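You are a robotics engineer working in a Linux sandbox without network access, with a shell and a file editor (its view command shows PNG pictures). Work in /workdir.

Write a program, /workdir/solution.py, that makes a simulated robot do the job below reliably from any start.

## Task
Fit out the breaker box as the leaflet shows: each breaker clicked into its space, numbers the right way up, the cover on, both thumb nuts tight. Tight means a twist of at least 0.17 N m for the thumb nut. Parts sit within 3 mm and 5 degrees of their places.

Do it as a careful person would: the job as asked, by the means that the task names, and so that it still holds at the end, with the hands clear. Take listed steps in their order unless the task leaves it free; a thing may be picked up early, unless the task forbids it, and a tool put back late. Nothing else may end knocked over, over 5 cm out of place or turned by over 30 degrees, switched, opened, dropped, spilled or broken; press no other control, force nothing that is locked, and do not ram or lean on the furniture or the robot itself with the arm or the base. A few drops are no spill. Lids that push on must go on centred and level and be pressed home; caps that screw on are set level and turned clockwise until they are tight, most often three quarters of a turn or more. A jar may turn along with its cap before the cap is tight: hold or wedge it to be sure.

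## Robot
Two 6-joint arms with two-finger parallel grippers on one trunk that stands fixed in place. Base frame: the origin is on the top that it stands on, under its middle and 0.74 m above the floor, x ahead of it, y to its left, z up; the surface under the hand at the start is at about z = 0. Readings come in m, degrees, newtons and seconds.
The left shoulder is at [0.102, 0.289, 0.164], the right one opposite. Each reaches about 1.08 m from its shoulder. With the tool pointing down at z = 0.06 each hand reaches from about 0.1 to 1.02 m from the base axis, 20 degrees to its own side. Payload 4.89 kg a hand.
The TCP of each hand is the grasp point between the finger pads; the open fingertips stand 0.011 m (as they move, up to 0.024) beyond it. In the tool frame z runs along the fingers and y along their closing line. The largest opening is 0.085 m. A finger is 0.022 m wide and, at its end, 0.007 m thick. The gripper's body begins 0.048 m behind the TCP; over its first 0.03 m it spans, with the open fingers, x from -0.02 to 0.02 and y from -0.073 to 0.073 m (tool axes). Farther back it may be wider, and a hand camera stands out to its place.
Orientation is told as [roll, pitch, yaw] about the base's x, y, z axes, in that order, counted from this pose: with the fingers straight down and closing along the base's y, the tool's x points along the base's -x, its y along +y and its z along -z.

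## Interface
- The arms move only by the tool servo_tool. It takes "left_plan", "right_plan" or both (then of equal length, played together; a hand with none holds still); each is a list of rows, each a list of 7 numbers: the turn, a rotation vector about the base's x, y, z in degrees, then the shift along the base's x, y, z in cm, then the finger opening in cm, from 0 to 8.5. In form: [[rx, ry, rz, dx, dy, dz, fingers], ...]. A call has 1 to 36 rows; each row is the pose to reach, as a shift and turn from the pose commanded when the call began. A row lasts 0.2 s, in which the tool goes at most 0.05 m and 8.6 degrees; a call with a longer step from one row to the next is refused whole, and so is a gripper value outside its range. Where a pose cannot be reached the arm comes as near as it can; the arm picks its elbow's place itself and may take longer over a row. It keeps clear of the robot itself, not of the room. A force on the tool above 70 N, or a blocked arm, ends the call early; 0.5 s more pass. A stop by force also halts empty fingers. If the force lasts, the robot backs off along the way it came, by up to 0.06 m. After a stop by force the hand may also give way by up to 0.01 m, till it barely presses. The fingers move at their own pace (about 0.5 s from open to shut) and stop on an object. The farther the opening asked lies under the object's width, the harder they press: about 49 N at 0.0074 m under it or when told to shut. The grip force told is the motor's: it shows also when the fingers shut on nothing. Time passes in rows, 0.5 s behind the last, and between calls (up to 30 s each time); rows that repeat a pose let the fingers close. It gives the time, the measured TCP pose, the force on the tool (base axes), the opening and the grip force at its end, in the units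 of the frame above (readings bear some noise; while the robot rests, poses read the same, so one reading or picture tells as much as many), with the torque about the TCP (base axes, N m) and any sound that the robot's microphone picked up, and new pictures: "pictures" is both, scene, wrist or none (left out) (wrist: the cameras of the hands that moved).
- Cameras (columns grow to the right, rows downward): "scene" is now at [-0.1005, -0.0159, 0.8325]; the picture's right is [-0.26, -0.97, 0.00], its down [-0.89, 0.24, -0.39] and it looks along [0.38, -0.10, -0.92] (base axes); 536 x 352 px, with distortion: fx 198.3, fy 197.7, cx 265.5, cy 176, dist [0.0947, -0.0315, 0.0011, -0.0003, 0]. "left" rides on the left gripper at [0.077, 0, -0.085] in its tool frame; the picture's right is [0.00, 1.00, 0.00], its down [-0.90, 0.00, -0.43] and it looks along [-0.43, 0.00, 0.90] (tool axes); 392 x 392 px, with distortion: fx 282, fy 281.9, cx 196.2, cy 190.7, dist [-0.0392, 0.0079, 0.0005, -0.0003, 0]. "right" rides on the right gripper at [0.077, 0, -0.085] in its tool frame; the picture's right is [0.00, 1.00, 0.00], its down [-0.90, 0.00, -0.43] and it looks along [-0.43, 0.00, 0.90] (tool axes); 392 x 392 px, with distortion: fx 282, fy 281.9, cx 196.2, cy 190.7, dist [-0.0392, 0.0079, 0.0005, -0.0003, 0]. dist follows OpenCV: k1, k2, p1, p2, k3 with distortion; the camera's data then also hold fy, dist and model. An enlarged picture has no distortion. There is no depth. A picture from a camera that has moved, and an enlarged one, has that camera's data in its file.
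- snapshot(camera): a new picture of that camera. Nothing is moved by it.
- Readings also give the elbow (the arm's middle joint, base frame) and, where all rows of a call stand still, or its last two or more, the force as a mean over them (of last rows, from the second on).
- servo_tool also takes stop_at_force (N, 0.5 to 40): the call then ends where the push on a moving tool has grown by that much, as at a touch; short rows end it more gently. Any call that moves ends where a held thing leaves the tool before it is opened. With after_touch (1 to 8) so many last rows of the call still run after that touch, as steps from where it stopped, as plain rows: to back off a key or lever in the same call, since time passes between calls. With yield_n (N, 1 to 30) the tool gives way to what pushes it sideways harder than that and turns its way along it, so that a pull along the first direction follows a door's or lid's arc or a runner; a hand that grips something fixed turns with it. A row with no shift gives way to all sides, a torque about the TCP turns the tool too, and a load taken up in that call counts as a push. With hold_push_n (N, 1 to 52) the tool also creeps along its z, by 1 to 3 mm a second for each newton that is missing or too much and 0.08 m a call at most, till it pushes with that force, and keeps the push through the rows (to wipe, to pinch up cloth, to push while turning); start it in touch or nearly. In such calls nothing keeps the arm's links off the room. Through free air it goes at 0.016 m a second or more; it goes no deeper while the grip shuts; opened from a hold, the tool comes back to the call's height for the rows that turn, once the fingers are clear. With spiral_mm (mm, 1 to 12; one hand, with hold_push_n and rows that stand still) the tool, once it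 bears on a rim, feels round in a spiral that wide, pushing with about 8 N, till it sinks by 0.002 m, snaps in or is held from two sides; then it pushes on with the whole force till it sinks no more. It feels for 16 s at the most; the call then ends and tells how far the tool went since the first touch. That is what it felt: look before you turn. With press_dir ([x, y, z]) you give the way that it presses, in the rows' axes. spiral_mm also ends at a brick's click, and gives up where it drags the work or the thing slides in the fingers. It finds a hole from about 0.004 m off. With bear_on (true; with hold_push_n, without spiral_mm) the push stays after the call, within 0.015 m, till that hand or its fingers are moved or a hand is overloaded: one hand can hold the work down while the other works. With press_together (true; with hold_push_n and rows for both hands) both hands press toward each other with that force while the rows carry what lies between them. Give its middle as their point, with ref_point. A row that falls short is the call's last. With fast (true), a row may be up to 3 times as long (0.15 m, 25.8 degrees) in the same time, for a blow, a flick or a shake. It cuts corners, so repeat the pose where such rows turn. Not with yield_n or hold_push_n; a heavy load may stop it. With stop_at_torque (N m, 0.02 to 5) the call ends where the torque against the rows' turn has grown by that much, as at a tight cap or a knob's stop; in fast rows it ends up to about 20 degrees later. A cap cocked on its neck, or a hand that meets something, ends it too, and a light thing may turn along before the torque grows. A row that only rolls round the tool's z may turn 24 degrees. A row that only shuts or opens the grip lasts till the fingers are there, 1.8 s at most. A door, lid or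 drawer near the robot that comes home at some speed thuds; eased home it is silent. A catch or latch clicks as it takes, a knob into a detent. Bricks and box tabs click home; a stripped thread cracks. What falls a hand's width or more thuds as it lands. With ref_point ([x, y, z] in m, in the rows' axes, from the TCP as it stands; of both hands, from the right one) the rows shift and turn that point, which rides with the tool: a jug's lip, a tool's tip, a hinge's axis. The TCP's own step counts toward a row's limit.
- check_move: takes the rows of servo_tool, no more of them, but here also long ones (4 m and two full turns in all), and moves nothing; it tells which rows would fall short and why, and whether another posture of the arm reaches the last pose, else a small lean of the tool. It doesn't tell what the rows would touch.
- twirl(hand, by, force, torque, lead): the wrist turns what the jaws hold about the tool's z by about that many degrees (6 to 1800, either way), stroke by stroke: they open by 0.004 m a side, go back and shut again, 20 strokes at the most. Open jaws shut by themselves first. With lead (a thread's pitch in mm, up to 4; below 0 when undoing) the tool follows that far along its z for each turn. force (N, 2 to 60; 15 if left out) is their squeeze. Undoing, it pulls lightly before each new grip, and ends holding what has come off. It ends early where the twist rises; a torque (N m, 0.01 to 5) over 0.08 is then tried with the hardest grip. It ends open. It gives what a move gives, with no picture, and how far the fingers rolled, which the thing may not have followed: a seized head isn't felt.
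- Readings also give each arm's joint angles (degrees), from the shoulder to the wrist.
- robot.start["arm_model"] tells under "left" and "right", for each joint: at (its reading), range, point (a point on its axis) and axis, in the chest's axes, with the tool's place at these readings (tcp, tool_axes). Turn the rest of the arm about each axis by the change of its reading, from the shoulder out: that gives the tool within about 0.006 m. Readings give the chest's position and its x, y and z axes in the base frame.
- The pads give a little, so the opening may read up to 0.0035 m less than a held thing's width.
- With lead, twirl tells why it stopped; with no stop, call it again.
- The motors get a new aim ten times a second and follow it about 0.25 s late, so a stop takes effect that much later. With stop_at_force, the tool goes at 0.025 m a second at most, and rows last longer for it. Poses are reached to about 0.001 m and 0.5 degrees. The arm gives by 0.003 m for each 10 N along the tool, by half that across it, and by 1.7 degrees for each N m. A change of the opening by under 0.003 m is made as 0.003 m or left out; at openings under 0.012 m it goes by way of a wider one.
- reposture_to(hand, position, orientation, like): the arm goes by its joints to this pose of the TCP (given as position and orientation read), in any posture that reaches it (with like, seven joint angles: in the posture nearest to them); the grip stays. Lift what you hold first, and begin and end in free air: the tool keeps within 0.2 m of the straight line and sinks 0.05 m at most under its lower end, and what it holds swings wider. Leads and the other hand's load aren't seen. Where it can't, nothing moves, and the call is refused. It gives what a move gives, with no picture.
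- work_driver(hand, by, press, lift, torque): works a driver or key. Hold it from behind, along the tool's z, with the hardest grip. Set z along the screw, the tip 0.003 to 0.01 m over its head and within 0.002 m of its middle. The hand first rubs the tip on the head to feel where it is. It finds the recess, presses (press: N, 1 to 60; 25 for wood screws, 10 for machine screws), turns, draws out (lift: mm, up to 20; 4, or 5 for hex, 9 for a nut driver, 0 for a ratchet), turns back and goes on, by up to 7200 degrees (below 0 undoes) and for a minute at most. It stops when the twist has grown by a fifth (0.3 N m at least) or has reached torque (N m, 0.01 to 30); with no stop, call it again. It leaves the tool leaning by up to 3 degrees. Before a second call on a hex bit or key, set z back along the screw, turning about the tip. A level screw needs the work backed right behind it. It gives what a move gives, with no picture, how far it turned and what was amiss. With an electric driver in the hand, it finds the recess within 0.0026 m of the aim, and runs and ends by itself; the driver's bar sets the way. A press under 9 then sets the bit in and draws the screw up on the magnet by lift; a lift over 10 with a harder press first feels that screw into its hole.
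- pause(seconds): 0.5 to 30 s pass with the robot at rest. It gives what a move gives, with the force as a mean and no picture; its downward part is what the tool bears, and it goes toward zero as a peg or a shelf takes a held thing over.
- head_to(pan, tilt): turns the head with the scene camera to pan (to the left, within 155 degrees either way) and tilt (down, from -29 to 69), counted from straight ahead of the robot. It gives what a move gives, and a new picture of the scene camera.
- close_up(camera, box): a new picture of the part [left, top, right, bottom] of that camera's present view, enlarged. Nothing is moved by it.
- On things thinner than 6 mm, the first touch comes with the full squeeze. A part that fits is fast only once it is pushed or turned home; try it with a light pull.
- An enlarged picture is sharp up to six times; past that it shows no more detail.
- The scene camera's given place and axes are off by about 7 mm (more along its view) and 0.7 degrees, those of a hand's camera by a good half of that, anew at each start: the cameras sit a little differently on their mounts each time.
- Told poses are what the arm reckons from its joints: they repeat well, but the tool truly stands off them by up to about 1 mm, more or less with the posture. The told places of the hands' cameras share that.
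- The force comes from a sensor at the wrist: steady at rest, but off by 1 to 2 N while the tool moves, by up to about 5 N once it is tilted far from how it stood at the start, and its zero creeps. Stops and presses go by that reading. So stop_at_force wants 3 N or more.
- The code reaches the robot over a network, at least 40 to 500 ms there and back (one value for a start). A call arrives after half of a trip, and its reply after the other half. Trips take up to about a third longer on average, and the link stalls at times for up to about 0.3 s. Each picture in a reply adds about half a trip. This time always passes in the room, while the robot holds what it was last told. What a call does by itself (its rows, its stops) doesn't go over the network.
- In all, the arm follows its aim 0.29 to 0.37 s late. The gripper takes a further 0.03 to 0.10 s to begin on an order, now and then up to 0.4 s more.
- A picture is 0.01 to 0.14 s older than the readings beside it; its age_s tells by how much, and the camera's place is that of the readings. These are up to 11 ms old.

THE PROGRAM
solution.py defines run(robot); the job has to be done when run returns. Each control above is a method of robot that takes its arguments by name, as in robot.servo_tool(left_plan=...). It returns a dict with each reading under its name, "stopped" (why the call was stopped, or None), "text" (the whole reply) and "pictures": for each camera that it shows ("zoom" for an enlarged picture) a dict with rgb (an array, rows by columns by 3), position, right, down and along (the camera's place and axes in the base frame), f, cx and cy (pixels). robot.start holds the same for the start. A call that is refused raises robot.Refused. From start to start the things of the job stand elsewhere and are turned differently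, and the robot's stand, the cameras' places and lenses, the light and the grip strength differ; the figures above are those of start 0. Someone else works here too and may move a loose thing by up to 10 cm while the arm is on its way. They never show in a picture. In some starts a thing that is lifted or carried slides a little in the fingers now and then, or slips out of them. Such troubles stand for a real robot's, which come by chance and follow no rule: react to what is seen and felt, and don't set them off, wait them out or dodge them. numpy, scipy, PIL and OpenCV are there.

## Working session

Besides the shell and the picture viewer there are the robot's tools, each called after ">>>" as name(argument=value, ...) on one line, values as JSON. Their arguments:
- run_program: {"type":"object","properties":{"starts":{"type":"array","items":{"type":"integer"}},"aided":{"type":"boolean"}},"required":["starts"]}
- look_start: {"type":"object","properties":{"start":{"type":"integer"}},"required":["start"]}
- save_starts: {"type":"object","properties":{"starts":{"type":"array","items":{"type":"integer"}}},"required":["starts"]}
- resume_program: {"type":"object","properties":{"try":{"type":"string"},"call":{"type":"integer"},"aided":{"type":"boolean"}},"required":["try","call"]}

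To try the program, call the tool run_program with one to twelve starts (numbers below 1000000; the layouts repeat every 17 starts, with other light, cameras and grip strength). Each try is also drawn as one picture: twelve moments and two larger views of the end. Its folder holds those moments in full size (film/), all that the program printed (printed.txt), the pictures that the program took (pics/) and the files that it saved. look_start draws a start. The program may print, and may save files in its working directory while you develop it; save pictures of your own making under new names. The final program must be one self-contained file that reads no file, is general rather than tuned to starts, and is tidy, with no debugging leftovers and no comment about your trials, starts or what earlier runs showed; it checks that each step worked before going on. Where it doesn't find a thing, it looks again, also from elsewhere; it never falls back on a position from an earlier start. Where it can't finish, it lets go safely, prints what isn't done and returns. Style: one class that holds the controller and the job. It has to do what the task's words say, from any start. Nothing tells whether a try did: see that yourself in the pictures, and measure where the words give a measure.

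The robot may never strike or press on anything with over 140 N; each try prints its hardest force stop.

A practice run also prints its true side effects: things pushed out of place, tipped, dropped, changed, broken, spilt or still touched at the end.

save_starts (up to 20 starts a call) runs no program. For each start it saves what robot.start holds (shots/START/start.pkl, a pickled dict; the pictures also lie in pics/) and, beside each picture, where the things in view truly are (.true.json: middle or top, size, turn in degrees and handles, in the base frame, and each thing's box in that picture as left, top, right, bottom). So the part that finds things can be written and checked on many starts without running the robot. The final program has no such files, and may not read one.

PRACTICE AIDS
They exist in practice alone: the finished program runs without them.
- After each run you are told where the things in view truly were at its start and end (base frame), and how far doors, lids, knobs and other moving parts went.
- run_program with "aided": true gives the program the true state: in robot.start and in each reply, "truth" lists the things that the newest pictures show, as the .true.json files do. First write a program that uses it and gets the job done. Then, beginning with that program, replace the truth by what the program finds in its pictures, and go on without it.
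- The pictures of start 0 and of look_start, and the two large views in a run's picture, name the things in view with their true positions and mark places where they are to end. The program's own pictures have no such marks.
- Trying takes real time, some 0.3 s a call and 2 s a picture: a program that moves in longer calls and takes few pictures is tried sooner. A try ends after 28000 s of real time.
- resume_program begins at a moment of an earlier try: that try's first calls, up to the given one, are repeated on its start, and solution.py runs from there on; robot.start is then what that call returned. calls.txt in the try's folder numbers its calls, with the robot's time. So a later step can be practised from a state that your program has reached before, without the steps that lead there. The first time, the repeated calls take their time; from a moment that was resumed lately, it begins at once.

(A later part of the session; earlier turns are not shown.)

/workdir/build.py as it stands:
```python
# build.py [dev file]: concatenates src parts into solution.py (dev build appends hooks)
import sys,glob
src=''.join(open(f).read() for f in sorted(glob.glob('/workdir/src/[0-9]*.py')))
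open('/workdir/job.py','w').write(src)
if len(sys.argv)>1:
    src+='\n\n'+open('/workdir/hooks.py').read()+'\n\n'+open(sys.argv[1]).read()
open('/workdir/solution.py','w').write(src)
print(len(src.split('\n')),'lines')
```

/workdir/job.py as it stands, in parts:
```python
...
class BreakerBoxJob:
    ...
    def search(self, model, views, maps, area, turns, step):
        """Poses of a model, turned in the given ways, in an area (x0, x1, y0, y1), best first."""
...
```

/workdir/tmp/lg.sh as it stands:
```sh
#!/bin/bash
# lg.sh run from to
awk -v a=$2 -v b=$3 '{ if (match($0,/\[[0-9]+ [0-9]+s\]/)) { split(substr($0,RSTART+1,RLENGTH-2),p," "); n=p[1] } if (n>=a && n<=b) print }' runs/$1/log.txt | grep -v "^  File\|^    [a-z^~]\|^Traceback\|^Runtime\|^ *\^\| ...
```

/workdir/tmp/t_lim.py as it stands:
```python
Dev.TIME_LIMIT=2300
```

```bash
cd /workdir; bash tmp/lg.sh 035_start305 400 530 330 | grep -v "servo_tool" | cut -c1-330; echo; bash tmp/lg.sh 035_start317 360 380 220; grep -h "check_move" runs/035*/log.txt | sed 's/.*\["//' | cut -c1-220
```

```text
   load v114 0.98/59 change [-0.1, 0.0, 0.2] [0.0, -0.1, -0.0] vs ideal [1.0, -0.1, -0.6] [0.0, 0.1, 0.0] open 24.8
   box v114 0.78/462 change [-0.2, 0.8, -0.0] 0.29
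      * [411 860s] twirl left p [7.3, 68.4, 98.3] F [-1.2, -0.2, 0.6] T [-0.13, 0.03, 0.04] open 16.0 ['fingers rolled: 150.0', 'strokes: 2', 'stopped: the grip shut on nothing']
      * [412 884s] twirl left p [4.8, 70.5, 98.2] F [-0.7, -0.3, -0.2] T [-0.13, 0.01, 0.06] open 0.0 ['fingers rolled: -120.0', 'strokes: 2', 'stopped: the grip shut on nothing']
   hover  v 114
[413 885s] MISHAP the nut has slipped out  v 114 lost [372.0, -51.0, 77.0]
[425 912s] detect FALLEN ['nut'] [0.212, 0.532, -0.211, 0.109] cpu 18 1 v [115, 116, 117, 118] ['nut@[350.4, -63.2, 72.4] tilt 180']
[425 912s] plan right nut@[350.4, -63.2, 72.4] tilt 180 w25 lean 30 to [184.0, -200.0] lean 60 up 0 cpu 32.8
   refit nut@[350.9, -63.6, 66.1] tilt 0 True 0.71/186 0.72/186 0.96/156 v [119, 120] moved 6.4
[429 948s] plan right nut@[350.9, -63.6, 66.1] tilt 0 w25 lean 0 SEAT cpu 0.1
   hover 0.93/74 v 121
   grip v122 1.00/60 marks 57 change [-0.6, 0.1, -0.1] [0.0, 0.0, 0.0] open 24.0
   load v123 1.00/56 change [1.1, -0.0, 0.5] [-0.0, 0.2, 0.0] vs ideal [0.3, 0.1, 1.1] [-0.0, 0.2, 0.0] open 24.0
   box v123 0.71/501 change [-2.4, 0.1, 0.0] 0.71
   load v124 1.00/56 change [-0.3, -0.0, 0.3] [0.0, -0.0, 0.0] vs ideal [0.1, 0.1, 1.4] [0.0, 0.2, 0.0] open 24.0
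   box v124 0.82/485 change [-0.5, -0.1, 0.0] 0.02
      * [447 1023s] twirl right p [0.3, 68.6, 93.7] F [0.5, 0.1, 0.7] T [0.08, 0.01, 0.0] open 36.4 ['fingers rolled: 720.0', 'strokes: 6']
      * [448 1075s] twirl right p [0.5, 68.5, 91.2] F [0.2, 0.4, 0.9] T [0.06, 0.05, 0.01] open 36.4 ['fingers rolled: 720.0', 'strokes: 6']
      * [449 1126s] twirl right p [1.3, 68.6, 89.5] F [0.2, 0.4, 0.6] T [0.05, 0.05, 0.0] open 36.4 ['fingers rolled: 720.0', 'strokes: 6']
      * [450 1137s] twirl right p [1.2, 68.4, 89.5] F [0.6, 0.2, 0.7] T [0.1, 0.01, 0.0] open 37.2 ['fingers rolled: 8.0', 'strokes: 2', 'stopped: the twist at the wrist rose to the torque asked for']
      * [451 1149s] twirl right p [0.9, 68.5, 89.5] F [0.8, 0.2, 0.7] T [0.12, 0.01, 0.01] open 36.4 ['fingers rolled: 0.0', 'strokes: 2', 'stopped: the twist at the wrist rose to the torque asked for']
   confirm nut True seat [371.6, -42.8, 65.3]
[453 1152s] === install nut [0.0, -68.0, 58.0] real 2661
[453 1152s] plan right nut@[69.9, -309.0, 8.0] tilt 0 w25 lean 45 to [157.0, -196.0] lean 45 up 1 cpu 1.5
   refit nut@[69.6, -309.4, 8.1] tilt 0 True 0.98/150 0.98/149 0.70/181 v [125, 126] moved 0.5
[457 1161s] plan right nut@[69.6, -309.4, 8.1] tilt 0 w25 lean 45 to [157.0, -196.0] lean 45 up 1 cpu 1.3
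      * [459 1165s] check_move right p [69.2, -256.8, 76.0] F [1.4, 1.0, -1.3] T [-0.22, 0.15, -0.13] open 40.8 ["right hand would fall short: row 5, 6, 7 (row 5: the arm would meet the robot's body; short by 0.017 m and 0.0 degrees; another posture of the arm reaches the last pose)"]
[459 1165s] MISHAP the right arm doesn't reach the nut that way  v 126 lost None
[461 1168s] plan right nut@[69.6, -309.4, 8.1] tilt 0 w25 lean 60 to [157.0, -196.0] lean 60 up 1 cpu 1.4
   refit nut@[69.6, -309.3, 8.0] tilt 0 True 0.99/150 0.99/149 0.69/181 v [127, 128] moved 0.1
[465 1176s] plan right nut@[69.6, -309.3, 8.0] tilt 0 w25 lean 60 to [157.0, -196.0] lean 60 up 1 cpu 1.2
      * [467 1181s] check_move right p [101.5, -250.6, 60.2] F [1.7, 1.0, -1.1] T [-0.19, 0.17, -0.11] open 41.1 ["right hand would fall short: row 5, 6, 7, 8 (row 5: the arm would meet the robot's body; short by 0.014 m and 0.0 degrees; another posture of the arm reaches the last pose)"]
[467 1181s] MISHAP the right arm doesn't reach the nut that way  v 128 lost None
[469 1184s] plan right nut@[69.6, -309.3, 8.0] tilt 0 w25 lean 30 to [157.0, -196.0] lean 30 up 1 cpu 1.3
   refit nut@[69.5, -309.2, 8.3] tilt 0 True 0.99/149 0.99/149 0.70/181 v [129, 130] moved 0.3
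[473 1192s] plan right nut@[69.5, -309.2, 8.3] tilt 0 w25 lean 30 to [157.0, -196.0] lean 30 up 1 cpu 1.3
   hover 0.89/80 v 131
   grip v132 0.82/67 marks 57 change [-0.3, 0.0, -0.1] [0.0, 0.0, -0.0] open 24.8
   load v133 0.97/57 change [0.0, -0.0, 0.1] [-0.0, -0.1, 0.0] vs ideal [0.0, 0.0, -0.1] [-0.0, 0.1, 0.0] open 24.8
[489 1220s] plan left nut@[157.4, -196.5, 8.3] tilt 0 w25 lean 0 SEAT cpu 0.2
   refit nut@[157.5, -196.7, 8.0] tilt 0 True 0.96/149 0.95/149 0.67/181 v [134, 135] moved 0.4
[495 1263s] plan left nut@[157.5, -196.7, 8.0] tilt 0 w25 lean 0 SEAT cpu 0.3
   hover 0.96/75 v 136
   grip v137 0.98/60 marks 57 change [0.7, -0.1, 0.0] [-0.0, 0.0, 0.0] open 24.0
[504 1277s] MISHAP the nut has slipped out  v 137 lost [156.0, -196.0, 67.0]
[517 1307s] detect FALLEN ['nut'] [-0.004, 0.316, -0.356, -0.036] cpu 18 1 v [138, 139, 140, 141] ['nut@[158.7, -211.8, 12.1] tilt 90']
[517 1307s] plan left nut@[158.7, -211.8, 12.1] tilt 90 w25 lean 30 to [177.0, -196.0] lean 60 up 1 cpu 3.0
   refit nut@[159.0, -211.2, 13.5] tilt 90 True 0.68/123 0.69/127 0.63/145 v [142, 143] moved 1.5
[524 1368s] plan left nut@[159.0, -211.2, 13.5] tilt 90 w25 lean 30 to [177.0, -196.0] lean 60 up 1 cpu 3.0
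   hover 0.79/78 v 144
   grip v145 0.20/58 marks 136 change [0.0, 0.0, 0.0] [0.0, 0.0, 0.0] open 24.5
   load v146 1.00/58 change [2.7, -0.3, 0.5] [-0.0, -0.4, -0.0] vs ideal [2.5, -0.3, 0.7] [-0.0, -0.3, -0.0] open 24.5

[364 994s] plan right nut@[201.1, -394.5, 16.5] tilt 0 w25 lean 30 to [156.0, -195.0] lean 30 up 1 cpu 2.0
   hover 1.00/60 v 102
[369 1005s] MISHAP the fingers missed the nut  v 102 lost None
[371 1008s] plan right nut@[201.1, -394.5, 16.5] tilt 0 w25 lean 30 to [156.0, -195.0] lean 30 up 1 cpu 2.0
   refit nut@[201.1, -394.5, 16.5] tilt 0 False 0.09/150 0.10/150 0.09/182 v [103, 104] moved 0.0
[375 1018s] detect  1 v [103, 104] ['nut@[252.5, -344.2, 16.5] tilt 0']
[375 1018s] plan left nut@[252.5, -344.2, 16.5] tilt 0 w25 lean 0 SEAT cpu 0.2
   refit nut@[252.8, -344.0, 17.6] tilt 0 True 0.94/148 0.94/146 0.67/178 v [105, 106] moved 1.2
right hand would fall short: row 5, 6, 7 (row 5: the arm would meet the robot's body; short by 0.017 m and 0.0 degrees; another posture of the arm reaches the last pose)"]
right hand would fall short: row 5, 6, 7, 8 (row 5: the arm would meet the robot's body; short by 0.014 m and 0.0 degrees; another posture of the arm reaches the last pose)"]
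left hand would fall short: row 4, 5 (row 4: the arm would meet the robot's body; short by 0.014 m and 0.0 degrees; no clear posture reaches the last pose from here; it does with the tool turned by [14.0, 1.0, -6.0] degr
left hand would fall short: row 4, 5, 6 (row 4: the arm would meet the robot's body; short by 0.017 m and 0.0 degrees; no clear posture reaches the last pose from here; it does with the tool turned by [13.0, 1.0, -8.0] d
```

```bash
cd /workdir; bash tmp/lg.sh 035_start305 400 412 130; echo; bash tmp/lg.sh 035_start305 438 447 130; python - <<'E'
import glob,re
for f in sorted(glob.glob('runs/0[23][258]*/log.txt')):
    L=open(f).read().split('\n'); out=[]
    for i,l in enumerate(L):
        if ' twirl ' in l and 'servo_tool' in L[i-1]:
            Z=[]; k=i-1
            while 'servo_tool' in L[k]:
                m=re.search(r'p \[(.*?), (.*?), (.*?)\]',L[k]); Z.append((float(m[3]),'changed by' in L[k],'spiral' in L[k] or 'felt' in L[k] or 'sank' in L[k] or 'first touch' in L[k])); k-=1
            Z=Z[::-1]; T=[z for z,a,b in Z if a]
            end=[float(re.search(r'p \[(.*?), (.*?), (.*?)\]',x)[3]) for x in L[i:i+7] if ' twirl ' in x][-1]
            out.append('%s%s end %.1f'%(['%.1f'%(T[0]-z) for z in T[1:]],' spiral %.1f'%(T[0]-Z[-1][0]) if not Z[-1][1] else '',T[0]-end))
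    print(f[5:17],out)
E
```

```text
      * [404 834s] servo_tool left p [0.4, 69.2, 115.4] F [-0.0, -0.6, -0.3] T [-0.05, -0.05, 0.05] open 24.8 []
   load v114 0.98/59 change [-0.1, 0.0, 0.2] [0.0, -0.1, -0.0] vs ideal [1.0, -0.1, -0.6] [0.0, 0.1, 0.0] open 24.8
   box v114 0.78/462 change [-0.2, 0.8, -0.0] 0.29
      * [406 835s] servo_tool left p [-3.5, 71.3, 100.2] F [-0.3, -0.5, 0.3] T [-0.08, -0.06, 0.03] open 24.8 []
      * [407 836s] servo_tool left p [-4.0, 71.3, 95.9] F [-0.8, -0.6, 1.0] T [-0.1, -0.07, 0.06] open 24.8 ["stopped in row 4 (le
      * [408 838s] servo_tool left p [-3.8, 71.2, 100.0] F [-0.3, -0.3, -0.4] T [-0.07, -0.02, 0.06] open 24.8 []
      * [409 839s] servo_tool left p [-0.1, 69.1, 99.7] F [-1.2, -0.0, -1.1] T [-0.17, 0.08, 0.05] open 24.8 []
      * [410 840s] servo_tool left p [0.2, 68.9, 93.9] F [-2.8, -0.7, -2.8] T [-0.07, 0.02, 0.04] open 24.8 ["stopped in row 4 (le
      * [411 860s] twirl left p [7.3, 68.4, 98.3] F [-1.2, -0.2, 0.6] T [-0.13, 0.03, 0.04] open 16.0 ['fingers rolled: 150.0', 's
      * [412 884s] twirl left p [4.8, 70.5, 98.2] F [-0.7, -0.3, -0.2] T [-0.13, 0.01, 0.06] open 0.0 ['fingers rolled: -120.0', '
   hover  v 114

      * [438 965s] servo_tool right p [0.5, 67.7, 117.8] F [0.1, 0.3, 0.2] T [0.04, 0.03, 0.01] open 24.0 []
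   load v123 1.00/56 change [1.1, -0.0, 0.5] [-0.0, 0.2, 0.0] vs ideal [0.3, 0.1, 1.1] [-0.0, 0.2, 0.0] open 24.0
   box v123 0.71/501 change [-2.4, 0.1, 0.0] 0.71
      * [440 968s] servo_tool right p [-0.5, 68.2, 118.0] F [0.4, 0.2, 0.2] T [0.06, 0.01, 0.01] open 24.0 []
   load v124 1.00/56 change [-0.3, -0.0, 0.3] [0.0, -0.0, 0.0] vs ideal [0.1, 0.1, 1.4] [0.0, 0.2, 0.0] open 24.0
   box v124 0.82/485 change [-0.5, -0.1, 0.0] 0.02
      * [442 969s] servo_tool right p [-3.3, 64.0, 102.1] F [0.8, 0.3, 0.2] T [0.12, 0.03, -0.01] open 24.0 []
      * [443 970s] servo_tool right p [-3.4, 64.1, 98.8] F [-0.2, 0.4, 1.2] T [0.03, 0.03, 0.0] open 24.0 ["stopped in row 4 (righ
      * [444 972s] servo_tool right p [-3.4, 64.1, 102.5] F [-0.1, 0.6, 0.1] T [0.03, 0.09, -0.01] open 24.0 []
      * [445 973s] servo_tool right p [-0.1, 68.3, 102.5] F [1.0, 0.0, 0.3] T [0.14, 0.0, -0.01] open 24.0 []
      * [446 974s] servo_tool right p [0.3, 68.6, 96.1] F [0.8, 0.5, 1.6] T [0.1, 0.03, 0.0] open 24.0 ["stopped in row 4 (right h
      * [447 1023s] twirl right p [0.3, 68.6, 93.7] F [0.5, 0.1, 0.7] T [0.08, 0.01, 0.0] open 36.4 ['fingers rolled: 720.0', 'str
022_start35/ ["['2.3'] end 9.4", "['2.7'] end 9.5"]
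022_start37/ ["['1.9'] end 7.5", "['2.5'] end 12.0"]
022_start38/ ["['2.3'] end 9.0", "['2.1'] end 7.7"]
022_start39/ ["['2.6'] end 8.9", "['2.3'] end 9.5"]
022_start40/ ["['2.3'] end 10.5"]
022_start41/ ["['2.3'] end 9.2", "['2.7'] end 10.4"]
022_start42/ ["['2.5'] end 8.5"]
022_start44/ ["['2.5'] end 8.9", "['2.4'] end 11.3"]
022_start47/ ["['0.2'] spiral 2.2 end 9.7", "['2.3'] end 8.2"]
022_start48/ ["['2.4'] end 8.7", "['2.6'] end 9.8"]
022_start49/ ["['2.8'] end 10.7", "['2.3'] end 10.9"]
022_start50/ ["['2.5'] end 10.1", "['2.7'] end 11.8"]
028_start212 ["['2.3'] end 12.4", "['2.7'] end 10.0"]
028_start213 ["['2.5'] end 8.9", "['2.5'] end 10.4"]
028_start214 ["['0.8'] spiral 2.4 end 8.9", "['2.6'] end 9.5"]
028_start215 ["['2.4'] end 9.0", "['2.3'] end 9.5"]
028_start216 ["['2.4'] end 10.2", "['2.2'] end 10.4"]
028_start217 ["['2.2'] end 12.5", "['2.6'] end 10.7"]
028_start218 ["['2.0'] end 10.7", "['2.7'] end 9.2"]
028_start219 ["['2.3'] end 9.2"]
028_start220 ["['2.4'] end 10.7", "['2.5'] end 9.9"]
028_start221 ["['2.5'] end 8.5", "['2.5'] end 9.6"]
028_start222 ["['2.4'] end 10.0", "['2.4'] end 9.7"]
028_start223 ["['0.1'] spiral 2.2 end 8.4", "['2.5'] end 12.1"]
035_start305 ["['2.0'] end -2.3", "['2.7'] end 9.3", "['2.7'] end 10.1"]
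035_start306 ["['2.6'] end 8.6", "['2.5'] end 9.4"]
035_start310 ["['2.4'] end 8.7", "['2.5'] end 8.5"]
035_start311 ["['2.4'] end 8.1", "['2.6'] end 9.6"]
035_start312 ["['0.7'] spiral 2.1 end 11.8", "['2.5'] end 8.7"]
035_start313 ["['2.4'] end 9.0", "['2.3'] end 9.0"]
035_start314 ["['2.4'] end 8.7", "['2.4'] end 9.1"]
035_start315 ["['2.6'] end 11.0", "['0.4'] spiral 2.3 end 9.9"]
035_start316 ["['2.5'] end 10.0", "['2.7'] end 10.6"]
035_start317 ["['2.3'] end 10.2", "['2.3'] end 10.3"]
035_start318 ["['2.3'] end 11.4", "['2.6'] end 12.6"]
035_start319 ["['2.2'] end 8.9", "['2.5'] end 9.4"]
```

```bash
cd /workdir; rm -rf tmp/src_v7; cp -r src tmp/src_v7; python build.py tmp/t_lim.py
```

```text
1986 lines
```

>>> run_program(starts=[320,321,322,323,324,325,326,327,328,329,330,331])

```text
start 320: the program ran to its end; ended at 1513 s after 529 calls; force stops 0; side effects: none; picture: runs/036_start320/film.png
truly, at the start (base frame, m): breaker box middle [0.308, 0.008, 0.034], turned 169.0 degrees; slotted steel cover middle [0.316, -0.293, 0.036], turned -83.0 degrees; ground-fault breaker middle [0.21, 0.271, 0.044], turned -94.0 degrees; single breaker middle [0.332, 0.428, 0.044], turned -94.0 degrees; double breaker middle [0.205, 0.424, 0.034], turned 55.0 degrees; ground-fault breaker middle [0.328, 0.372, 0.044], turned -94.0 degrees; single breaker middle [0.319, 0.257, 0.044], turned -94.0 degrees; single breaker middle [0.215, 0.333, 0.044], turned -94.0 degrees; ground-fault breaker middle [0.3, 0.316, 0.021], turned 129.0 degrees; thumb nut middle [0.113, -0.18, 0.008], turned 154.0 degrees; thumb nut middle [0.018, -0.206, 0.008], turned 38.0 degrees; leaflet middle [0.56, 0.05, 0.133], turned -90.0 degrees
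truly, at the end (base frame, m): breaker box middle [0.307, 0.008, 0.034], turned 169.0 degrees; slotted steel cover middle [0.307, 0.007, 0.07], turned 169.0 degrees; ground-fault breaker middle [0.295, 0.01, 0.046], turned 169.0 degrees; single breaker middle [0.37, -0.004, 0.046], turned 170.0 degrees; double breaker middle [0.332, 0.003, 0.046], turned 169.0 degrees; ground-fault breaker middle [0.395, -0.008, 0.046], turned 169.0 degrees; single breaker middle [0.27, 0.015, 0.046], turned 169.0 degrees; single breaker middle [0.245, 0.02, 0.046], turned 169.0 degrees; ground-fault breaker middle [0.22, 0.025, 0.046], turned 169.0 degrees; thumb nut middle [0.295, -0.059, 0.067], turned 122.0 degrees; thumb nut middle [0.32, 0.075, 0.067], turned 81.0 degrees
[56 161s] the double has slipped out
[123 300s] the ground-fault has slipped out
[241 557s] the ground-fault has slipped out
[267 620s] the ground-fault has slipped out
Done: the breakers have clicked in, the cover is on and both nuts are tight.

start 321: the program ran to its end; ended at 1202 s after 378 calls; force stops 0; side effects: none; picture: runs/036_start321/film.png
truly, at the start (base frame, m): breaker box middle [0.278, 0.049, 0.034], turned -77.0 degrees; slotted steel cover middle [0.333, -0.274, 0.036], turned -92.0 degrees; ground-fault breaker middle [0.232, 0.265, 0.044], turned -91.0 degrees; single breaker middle [0.417, 0.464, 0.018], turned 35.0 degrees; ground-fault breaker middle [0.345, 0.371, 0.044], turned -91.0 degrees; single breaker middle [0.367, 0.257, 0.021], turned 158.0 degrees; single breaker middle [0.245, 0.326, 0.021], turned -2.0 degrees; ground-fault breaker middle [0.343, 0.313, 0.044], turned -91.0 degrees; thumb nut middle [0.15, -0.188, 0.008], turned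 109.0 degrees; thumb nut middle [0.215, -0.333, 0.017], turned -120.0 degrees; cover board middle [0.303, -0.274, 0.012], turned -92.0 degrees; work light cord middle [0.819, -0.336, 0.052]; leaflet middle [0.551, 0.051, 0.133], turned -91.0 degrees
truly, at the end (base frame, m): breaker box middle [0.277, 0.049, 0.034], turned -78.0 degrees; slotted steel cover middle [0.276, 0.049, 0.07], turned -78.0 degrees; ground-fault breaker middle [0.28, 0.036, 0.046], turned -78.0 degrees; single breaker middle [0.285, 0.011, 0.046], turned -77.0 degrees; double breaker middle [0.272, 0.074, 0.046], turned -78.0 degrees; ground-fault breaker middle [0.296, -0.038, 0.046], turned -78.0 degrees; single breaker middle [0.291, -0.013, 0.046], turned -78.0 degrees; single breaker middle [0.263, 0.111, 0.046], turned -77.0 degrees; ground-fault breaker middle [0.258, 0.136, 0.046], turned -78.0 degrees; thumb nut middle [0.343, 0.063, 0.067], turned 73.0 degrees; thumb nut middle [0.211, 0.034, 0.067], turned -77.0 degrees
[243 524s] the left arm doesn't reach the single that way
Done: the breakers have clicked in, the cover is on and both nuts are tight.

start 322: the program ran to its end; ended at 1588 s after 530 calls; force stops 0; side effects: none; picture: runs/036_start322/film.png
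truly, at the start (base frame, m): breaker box middle [0.304, -0.029, 0.034], turned -105.0 degrees; slotted steel cover middle [0.347, -0.369, 0.036], turned -92.0 degrees; ground-fault breaker middle [0.225, 0.163, 0.044], turned -88.0 degrees; single breaker middle [0.332, 0.367, 0.019], turned 92.0 degrees; double breaker middle [0.149, 0.295, 0.03], turned -178.0 degrees; ground-fault breaker middle [0.295, 0.286, 0.021], turned 144.0 degrees; single breaker middle [0.41, 0.17, 0.018], turned 2.0 degrees; single breaker middle [0.222, 0.225, 0.044], turned -88.0 degrees; ground-fault breaker middle [0.333, 0.218, 0.044], turned -88.0 degrees; thumb nut middle [0.147, -0.319, 0.008], turned -102.0 degrees; leaflet middle [0.56, -0.05, 0.133], turned -90.0 degrees; cover board middle [0.317, -0.368, 0.012], turned -92.0 degrees
truly, at the end (base frame, m): breaker box middle [0.303, -0.029, 0.034], turned -105.0 degrees; slotted steel cover middle [0.303, -0.029, 0.07], turned -105.0 degrees; ground-fault breaker middle [0.326, 0.057, 0.046], turned -104.0 degrees; single breaker middle [0.287, -0.091, 0.046], turned -104.0 degrees; double breaker middle [0.31, -0.004, 0.046], turned -104.0 degrees; ground-fault breaker middle [0.281, -0.115, 0.046], turned -104.0 degrees; single breaker middle [0.294, -0.066, 0.046], turned -104.0 degrees; single breaker middle [0.319, 0.032, 0.046], turned -104.0 degrees; ground-fault breaker middle [0.3, -0.041, 0.046], turned -104.0 degrees; thumb nut middle [0.238, -0.012, 0.067], turned 147.0 degrees; thumb nut middle [0.369, -0.046, 0.067], turned 128.0 degrees
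[121 332s] the ground-fault has slipped out
[355 805s] the single has slipped out
[471 1283s] the right arm doesn't reach the nut that way
[479 1298s] the right arm doesn't reach the nut that way
[481 1302s] the right arm fell short of its aim
Done: the breakers have clicked in, the cover is on and both nuts are tight.

start 323: the program ran to its end; ended at 1285 s after 433 calls; force stops 0; side effects: none; picture: runs/036_start323/film.png
truly, at the start (base frame, m): breaker box middle [0.256, -0.09, 0.034], turned -87.0 degrees; slotted steel cover middle [0.298, -0.455, 0.036], turned -95.0 degrees; ground-fault breaker middle [0.156, 0.144, 0.044], turned -93.0 degrees; single breaker middle [0.343, 0.349, 0.017], turned 55.0 degrees; double breaker middle [0.156, 0.287, 0.034], turned 166.0 degrees; ground-fault breaker middle [0.285, 0.269, 0.021], turned 39.0 degrees; single breaker middle [0.341, 0.132, 0.018], turned -3.0 degrees; single breaker middle [0.132, 0.212, 0.021], turned 140.0 degrees; ground-fault breaker middle [0.269, 0.189, 0.044], turned -93.0 degrees; thumb nut middle [0.122, -0.283, 0.008], turned 161.0 degrees; leaflet middle [0.51, -0.1, 0.133], turned -90.0 degrees
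truly, at the end (base frame, m): breaker box middle [0.256, -0.089, 0.034], turned -87.0 degrees; slotted steel cover middle [0.257, -0.089, 0.07], turned -87.0 degrees; ground-fault breaker middle [0.257, -0.102, 0.046], turned -87.0 degrees; single breaker middle [0.26, -0.152, 0.046], turned -87.0 degrees; double breaker middle [0.255, -0.064, 0.046], turned -87.0 degrees; ground-fault breaker middle [0.261, -0.178, 0.046], turned -86.0 degrees; single breaker middle [0.259, -0.127, 0.046], turned -86.0 degrees; single breaker middle [0.253, -0.026, 0.046], turned -86.0 degrees; ground-fault breaker middle [0.251, 0.0, 0.046], turned -87.0 degrees; thumb nut middle [0.324, -0.085, 0.067], turned 164.0 degrees; thumb nut middle [0.189, -0.093, 0.067], turned -180.0 degrees
Done: the breakers have clicked in, the cover is on and both nuts are tight.

start 324: the program ran to its end; ended at 1243 s after 430 calls; force stops 0; side effects: none; picture: runs/036_start324/film.png
truly, at the start (base frame, m): breaker box middle [0.262, -0.005, 0.034], turned 38.0 degrees; slotted steel cover middle [0.334, -0.343, 0.036], turned -85.0 degrees; ground-fault breaker middle [0.199, 0.206, 0.021], turned -108.0 degrees; single breaker middle [0.309, 0.437, 0.018], turned 95.0 degrees; double breaker middle [0.223, 0.441, 0.026], turned 90.0 degrees; ground-fault breaker middle [0.366, 0.389, 0.021], turned 84.0 degrees; single breaker middle [0.34, 0.224, 0.044], turned -90.0 degrees; single breaker middle [0.207, 0.291, 0.021], turned 120.0 degrees; ground-fault breaker middle [0.427, 0.296, 0.017], turned 0.0 degrees; thumb nut middle [0.022, -0.204, 0.008], turned 52.0 degrees; leaflet middle [0.56, 0.0, 0.133], turned -90.0 degrees
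truly, at the end (base frame, m): breaker box middle [0.261, -0.005, 0.034], turned 37.0 degrees; slotted steel cover middle [0.261, -0.004, 0.07], turned 37.0 degrees; ground-fault breaker middle [0.332, 0.049, 0.046], turned 37.0 degrees; single breaker middle [0.291, 0.018, 0.046], turned 37.0 degrees; double breaker middle [0.241, -0.021, 0.046], turned 37.0 degrees; ground-fault breaker middle [0.271, 0.003, 0.046], turned 37.0 degrees; single breaker middle [0.21, -0.044, 0.046], turned 37.0 degrees; single breaker middle [0.311, 0.033, 0.046], turned 37.0 degrees; ground-fault breaker middle [0.19, -0.059, 0.046], turned 37.0 degrees; thumb nut middle [0.22, 0.049, 0.067], turned 65.0 degrees; thumb nut middle [0.302, -0.059, 0.067], turned -177.0 degrees
Done: the breakers have clicked in, the cover is on and both nuts are tight.

start 325: the program ran to its end; ended at 1582 s after 550 calls; force stops 0; side effects: none; picture: runs/036_start325/film.png
truly, at the start (base frame, m): breaker box middle [0.278, -0.056, 0.034], turned -153.0 degrees; slotted steel cover middle [0.342, -0.345, 0.036], turned -92.0 degrees; ground-fault breaker middle [0.23, 0.18, 0.044], turned -90.0 degrees; single breaker middle [0.413, 0.404, 0.012], turned -73.0 degrees; double breaker middle [0.255, 0.348, 0.034], turned 90.0 degrees; ground-fault breaker middle [0.362, 0.281, 0.021], turned -72.0 degrees; single breaker middle [0.316, 0.138, 0.019], turned -90.0 degrees; single breaker middle [0.24, 0.255, 0.021], turned 106.0 degrees; ground-fault breaker middle [0.34, 0.231, 0.044], turned -90.0 degrees; thumb nut middle [0.15, -0.249, 0.008], turned 6.0 degrees; thumb nut middle [0.198, -0.41, 0.017], turned 160.0 degrees; leaflet middle [0.546, 0.0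, 0.133], turned -90.0 degrees; cover board middle [0.312, -0.344, 0.012], turned -92.0 degrees
truly, at the end (base frame, m): breaker box middle [0.278, -0.057, 0.034], turned -152.0 degrees; slotted steel cover middle [0.278, -0.057, 0.07], turned -152.0 degrees; ground-fault breaker middle [0.356, -0.015, 0.046], turned -152.0 degrees; single breaker middle [0.244, -0.074, 0.046], turned -152.0 degrees; double breaker middle [0.3, -0.045, 0.046], turned -152.0 degrees; ground-fault breaker middle [0.199, -0.098, 0.046], turned -152.0 degrees; single breaker middle [0.334, -0.027, 0.046], turned -152.0 degrees; single breaker middle [0.221, -0.086, 0.046], turned -152.0 degrees; ground-fault breaker middle [0.266, -0.062, 0.046], turned -152.0 degrees; thumb nut middle [0.309, -0.117, 0.067], turned 5.0 degrees; thumb nut middle [0.246, 0.004, 0.067], turned -174.0 degrees
[167 376s] the ground-fault has slipped out
[211 478s] the ground-fault has slipped out
[237 543s] the ground-fault has slipped out
[412 930s] the single has slipped out
Done: the breakers have clicked in, the cover is on and both nuts are tight.

start 326: the program ran to its end; ended at 1008 s after 327 calls; force stops 0; side effects: none; picture: runs/036_start326/film.png
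truly, at the start (base frame, m): breaker box middle [0.264, -0.023, 0.034], turned 144.0 degrees; slotted steel cover middle [0.331, -0.344, 0.036], turned -101.0 degrees; ground-fault breaker middle [0.24, 0.171, 0.044], turned -84.0 degrees; single breaker middle [0.331, 0.348, 0.044], turned -84.0 degrees; ground-fault breaker middle [0.337, 0.291, 0.044], turned -84.0 degrees; single breaker middle [0.384, 0.172, 0.021], turned -74.0 degrees; single breaker middle [0.233, 0.232, 0.044], turned -84.0 degrees; ground-fault breaker middle [0.344, 0.234, 0.044], turned -84.0 degrees; thumb nut middle [0.211, -0.225, 0.017], turned 149.0 degrees; thumb nut middle [0.199, -0.342, 0.017], turned -32.0 degrees; leaflet middle [0.56, -0.05, 0.133], turned -90.0 degrees; cover board middle [0.302, -0.338, 0.012], turned -101.0 degrees; work light cord middle [0.819, -0.436, 0.052]
truly, at the end (base frame, m): breaker box middle [0.263, -0.023, 0.034], turned 144.0 degrees; slotted steel cover middle [0.262, -0.023, 0.07], turned 144.0 degrees; ground-fault breaker middle [0.191, 0.029, 0.046], turned 144.0 degrees; single breaker middle [0.232, -0.001, 0.046], turned 144.0 degrees; double breaker middle [0.283, -0.038, 0.046], turned 143.0 degrees; ground-fault breaker middle [0.253, -0.016, 0.046], turned 143.0 degrees; single breaker middle [0.212, 0.014, 0.046], turned 144.0 degrees; single breaker middle [0.314, -0.061, 0.046], turned 143.0 degrees; ground-fault breaker middle [0.335, -0.076, 0.046], turned 144.0 degrees; thumb nut middle [0.303, 0.031, 0.067], turned -168.0 degrees; thumb nut middle [0.223, -0.078, 0.067], turned 7.0 degrees
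Done: the breakers have clicked in, the cover is on and both nuts are tight.

start 327: the program ran to its end; ended at 1251 s after 445 calls; force stops 0; side effects: none; picture: runs/036_start327/film.png
truly, at the start (base frame, m): breaker box middle [0.294, -0.018, 0.034], turned -17.0 degrees; slotted steel cover middle [0.35, -0.355, 0.036], turned -94.0 degrees; ground-fault breaker middle [0.262, 0.184, 0.021], turned 44.0 degrees; single breaker middle [0.426, 0.385, 0.016], turned 35.0 degrees; double breaker middle [0.223, 0.352, 0.034], turned 101.0 degrees; ground-fault breaker middle [0.412, 0.291, 0.018], turned 0.0 degrees; single breaker middle [0.34, 0.174, 0.044], turned -90.0 degrees; single breaker middle [0.23, 0.242, 0.044], turned -90.0 degrees; ground-fault breaker middle [0.417, 0.214, 0.018], turned 0.0 degrees; thumb nut middle [0.153, -0.281, 0.008], turned 57.0 degrees; thumb nut middle [0.197, -0.304, 0.011], turned 21.0 degrees; leaflet middle [0.56, -0.05, 0.133], turned -90.0 degrees; breaker board middle [0.285, 0.26, 0.005], turned -90.0 degrees
truly, at the end (base frame, m): breaker box middle [0.293, -0.018, 0.034], turned -17.0 degrees; slotted steel cover middle [0.293, -0.018, 0.07], turned -17.0 degrees; ground-fault breaker middle [0.378, -0.044, 0.046], turned -17.0 degrees; single breaker middle [0.354, -0.036, 0.046], turned -17.0 degrees; double breaker middle [0.269, -0.01, 0.046], turned -17.0 degrees; ground-fault breaker middle [0.208, 0.008, 0.046], turned -17.0 degrees; single breaker middle [0.33, -0.029, 0.046], turned -17.0 degrees; single breaker middle [0.233, 0.001, 0.046], turned -17.0 degrees; ground-fault breaker middle [0.306, -0.021, 0.046], turned -17.0 degrees; thumb nut middle [0.313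, 0.047, 0.067], turned 73.0 degrees; thumb nut middle [0.274, -0.083, 0.067], turned -17.0 degrees
Done: the breakers have clicked in, the cover is on and both nuts are tight.

start 328: the program ran to its end; ended at 1277 s after 455 calls; force stops 0; side effects: none; picture: runs/036_start328/film.png
truly, at the start (base frame, m): breaker box middle [0.306, -0.058, 0.034], turned -122.0 degrees; slotted steel cover middle [0.335, -0.382, 0.036], turned -80.0 degrees; ground-fault breaker middle [0.219, 0.157, 0.021], turned -96.0 degrees; single breaker middle [0.342, 0.373, 0.018], turned 84.0 degrees; ground-fault breaker middle [0.331, 0.277, 0.044], turned -96.0 degrees; single breaker middle [0.343, 0.149, 0.021], turned -110.0 degrees; single breaker middle [0.216, 0.243, 0.044], turned -96.0 degrees; ground-fault breaker middle [0.324, 0.22, 0.044], turned -96.0 degrees; thumb nut middle [0.197, -0.31, 0.017], turned -129.0 degrees; thumb nut middle [0.09, -0.221, 0.008], turned -146.0 degrees; leaflet middle [0.56, -0.05, 0.133], turned -90.0 degrees
truly, at the end (base frame, m): breaker box middle [0.306, -0.057, 0.034], turned -122.0 degrees; slotted steel cover middle [0.306, -0.057, 0.07], turned -122.0 degrees; ground-fault breaker middle [0.259, -0.132, 0.046], turned -122.0 degrees; single breaker middle [0.272, -0.111, 0.046], turned -122.0 degrees; double breaker middle [0.32, -0.036, 0.046], turned -122.0 degrees; ground-fault breaker middle [0.353, 0.018, 0.046], turned -122.0 degrees; single breaker middle [0.286, -0.089, 0.046], turned -122.0 degrees; single breaker middle [0.34, -0.003, 0.046], turned -122.0 degrees; ground-fault breaker middle [0.299, -0.068, 0.046], turned -122.0 degrees; thumb nut middle [0.248, -0.021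, 0.067], turned -86.0 degrees; thumb nut middle [0.364, -0.093, 0.067], turned -138.0 degrees
[53 164s] the left arm doesn't reach the double that way
[61 180s] the left arm doesn't reach the double that way
Done: the breakers have clicked in, the cover is on and both nuts are tight.

start 329: the program ran to its end; ended at 1757 s after 612 calls; force stops 0; side effects: none; picture: runs/036_start329/film.png
truly, at the start (base frame, m): breaker box middle [0.287, -0.083, 0.034], turned -9.0 degrees; slotted steel cover middle [0.332, -0.356, 0.036], turned -87.0 degrees; ground-fault breaker middle [0.249, 0.133, 0.017], turned -90.0 degrees; single breaker middle [0.347, 0.394, 0.017], turned 90.0 degrees; double breaker middle [0.205, 0.339, 0.034], turned 134.0 degrees; ground-fault breaker middle [0.426, 0.31, 0.012], turned -39.0 degrees; single breaker middle [0.423, 0.17, 0.013], turned -1.0 degrees; single breaker middle [0.202, 0.256, 0.021], turned -180.0 degrees; ground-fault breaker middle [0.374, 0.219, 0.021], turned 90.0 degrees; thumb nut middle [0.106, -0.271, 0.008], turned 89.0 degrees; leaflet middle [0.56, -0.05, 0.133], turned -90.0 degrees; cover board middle [0.303, -0.358, 0.012], turned -87.0 degrees
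truly, at the end (base frame, m): breaker box middle [0.285, -0.083, 0.034], turned -9.0 degrees; slotted steel cover middle [0.285, -0.083, 0.07], turned -9.0 degrees; ground-fault breaker middle [0.298, -0.086, 0.046], turned -9.0 degrees; single breaker middle [0.348, -0.094, 0.046], turned -9.0 degrees; double breaker middle [0.26, -0.079, 0.046], turned -10.0 degrees; ground-fault breaker middle [0.198, -0.069, 0.046], turned -10.0 degrees; single breaker middle [0.223, -0.073, 0.046], turned -10.0 degrees; single breaker middle [0.323, -0.09, 0.046], turned -9.0 degrees; ground-fault breaker middle [0.373, -0.098, 0.046], turned -10.0 degrees; thumb nut middle [0.274, -0.151, 0.067], turned -117.0 degrees; thumb nut middle [0.296, -0.016, 0.067], turned 128.0 degrees
[81 245s] the double has slipped out
[105 310s] the double has slipped out
[177 472s] the ground-fault has slipped out
[429 986s] the single has slipped out
[553 1444s] the nut has slipped out
Done: the breakers have clicked in, the cover is on and both nuts are tight.

start 330: the program ran to its end; ended at 1088 s after 405 calls; force stops 0; side effects: none; picture: runs/036_start330/film.png
truly, at the start (base frame, m): breaker box middle [0.266, -0.07, 0.034], turned 31.0 degrees; slotted steel cover middle [0.348, -0.375, 0.036], turned -90.0 degrees; ground-fault breaker middle [0.244, 0.146, 0.018], turned -92.0 degrees; single breaker middle [0.354, 0.375, 0.021], turned 84.0 degrees; ground-fault breaker middle [0.329, 0.303, 0.044], turned -88.0 degrees; single breaker middle [0.351, 0.174, 0.021], turned -44.0 degrees; single breaker middle [0.224, 0.264, 0.021], turned -2.0 degrees; ground-fault breaker middle [0.332, 0.245, 0.044], turned -88.0 degrees; thumb nut middle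 [0.159, -0.256, 0.008], turned -131.0 degrees; thumb nut middle [0.097, -0.281, 0.008], turned 133.0 degrees; leaflet middle [0.551, 0.014, 0.133], turned -90.0 degrees
truly, at the end (base frame, m): breaker box middle [0.266, -0.069, 0.034], turned 31.0 degrees; slotted steel cover middle [0.266, -0.069, 0.07], turned 31.0 degrees; ground-fault breaker middle [0.342, -0.024, 0.046], turned 31.0 degrees; single breaker middle [0.32, -0.037, 0.046], turned 31.0 degrees; double breaker middle [0.244, -0.082, 0.046], turned 31.0 degrees; ground-fault breaker middle [0.276, -0.063, 0.046], turned 31.0 degrees; single breaker middle [0.298, -0.05, 0.046], turned 31.0 degrees; single breaker middle [0.211, -0.102, 0.046], turned 31.0 degrees; ground-fault breaker middle [0.189, -0.115, 0.046], turned 31.0 degrees; thumb nut middle [0.231, -0.011, 0.067], turned -125.0 degrees; thumb nut middle [0.3, -0.128, 0.067], turned 146.0 degrees
Done: the breakers have clicked in, the cover is on and both nuts are tight.

start 331: the program ran to its end; ended at 1119 s after 424 calls; force stops 0; side effects: none; picture: runs/036_start331/film.png
truly, at the start (base frame, m): breaker box middle [0.248, -0.122, 0.034], turned 113.0 degrees; slotted steel cover middle [0.285, -0.431, 0.036], turned -101.0 degrees; ground-fault breaker middle [0.154, 0.107, 0.044], turned -92.0 degrees; single breaker middle [0.229, 0.305, 0.019], turned 88.0 degrees; double breaker middle [0.104, 0.294, 0.033], turned 178.0 degrees; ground-fault breaker middle [0.268, 0.211, 0.044], turned -92.0 degrees; single breaker middle [0.329, 0.088, 0.019], turned -2.0 degrees; single breaker middle [0.156, 0.169, 0.044], turned -92.0 degrees; ground-fault breaker middle [0.259, 0.14, 0.021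], turned -174.0 degrees; thumb nut middle [0.09, -0.306, 0.008], turned 116.0 degrees; cover board middle [0.256, -0.425, 0.012], turned -101.0 degrees; leaflet middle [0.51, -0.1, 0.133], turned -90.0 degrees
truly, at the end (base frame, m): breaker box middle [0.248, -0.123, 0.034], turned 113.0 degrees; slotted steel cover middle [0.248, -0.123, 0.07], turned 113.0 degrees; ground-fault breaker middle [0.283, -0.204, 0.046], turned 113.0 degrees; single breaker middle [0.223, -0.064, 0.046], turned 113.0 degrees; double breaker middle [0.258, -0.146, 0.046], turned 113.0 degrees; ground-fault breaker middle [0.243, -0.111, 0.046], turned 113.0 degrees; single breaker middle [0.233, -0.087, 0.046], turned 113.0 degrees; single breaker middle [0.273, -0.181, 0.046], turned 113.0 degrees; ground-fault breaker middle [0.213, -0.041, 0.046], turned 113.0 degrees; thumb nut middle [0.311, -0.096, 0.067], turned -71.0 degrees; thumb nut middle [0.185, -0.149, 0.067], turned -25.0 degrees
[278 527s] the right arm has no free way
[280 532s] the right arm fell short of its aim
Done: the breakers have clicked in, the cover is on and both nuts are tight.
```

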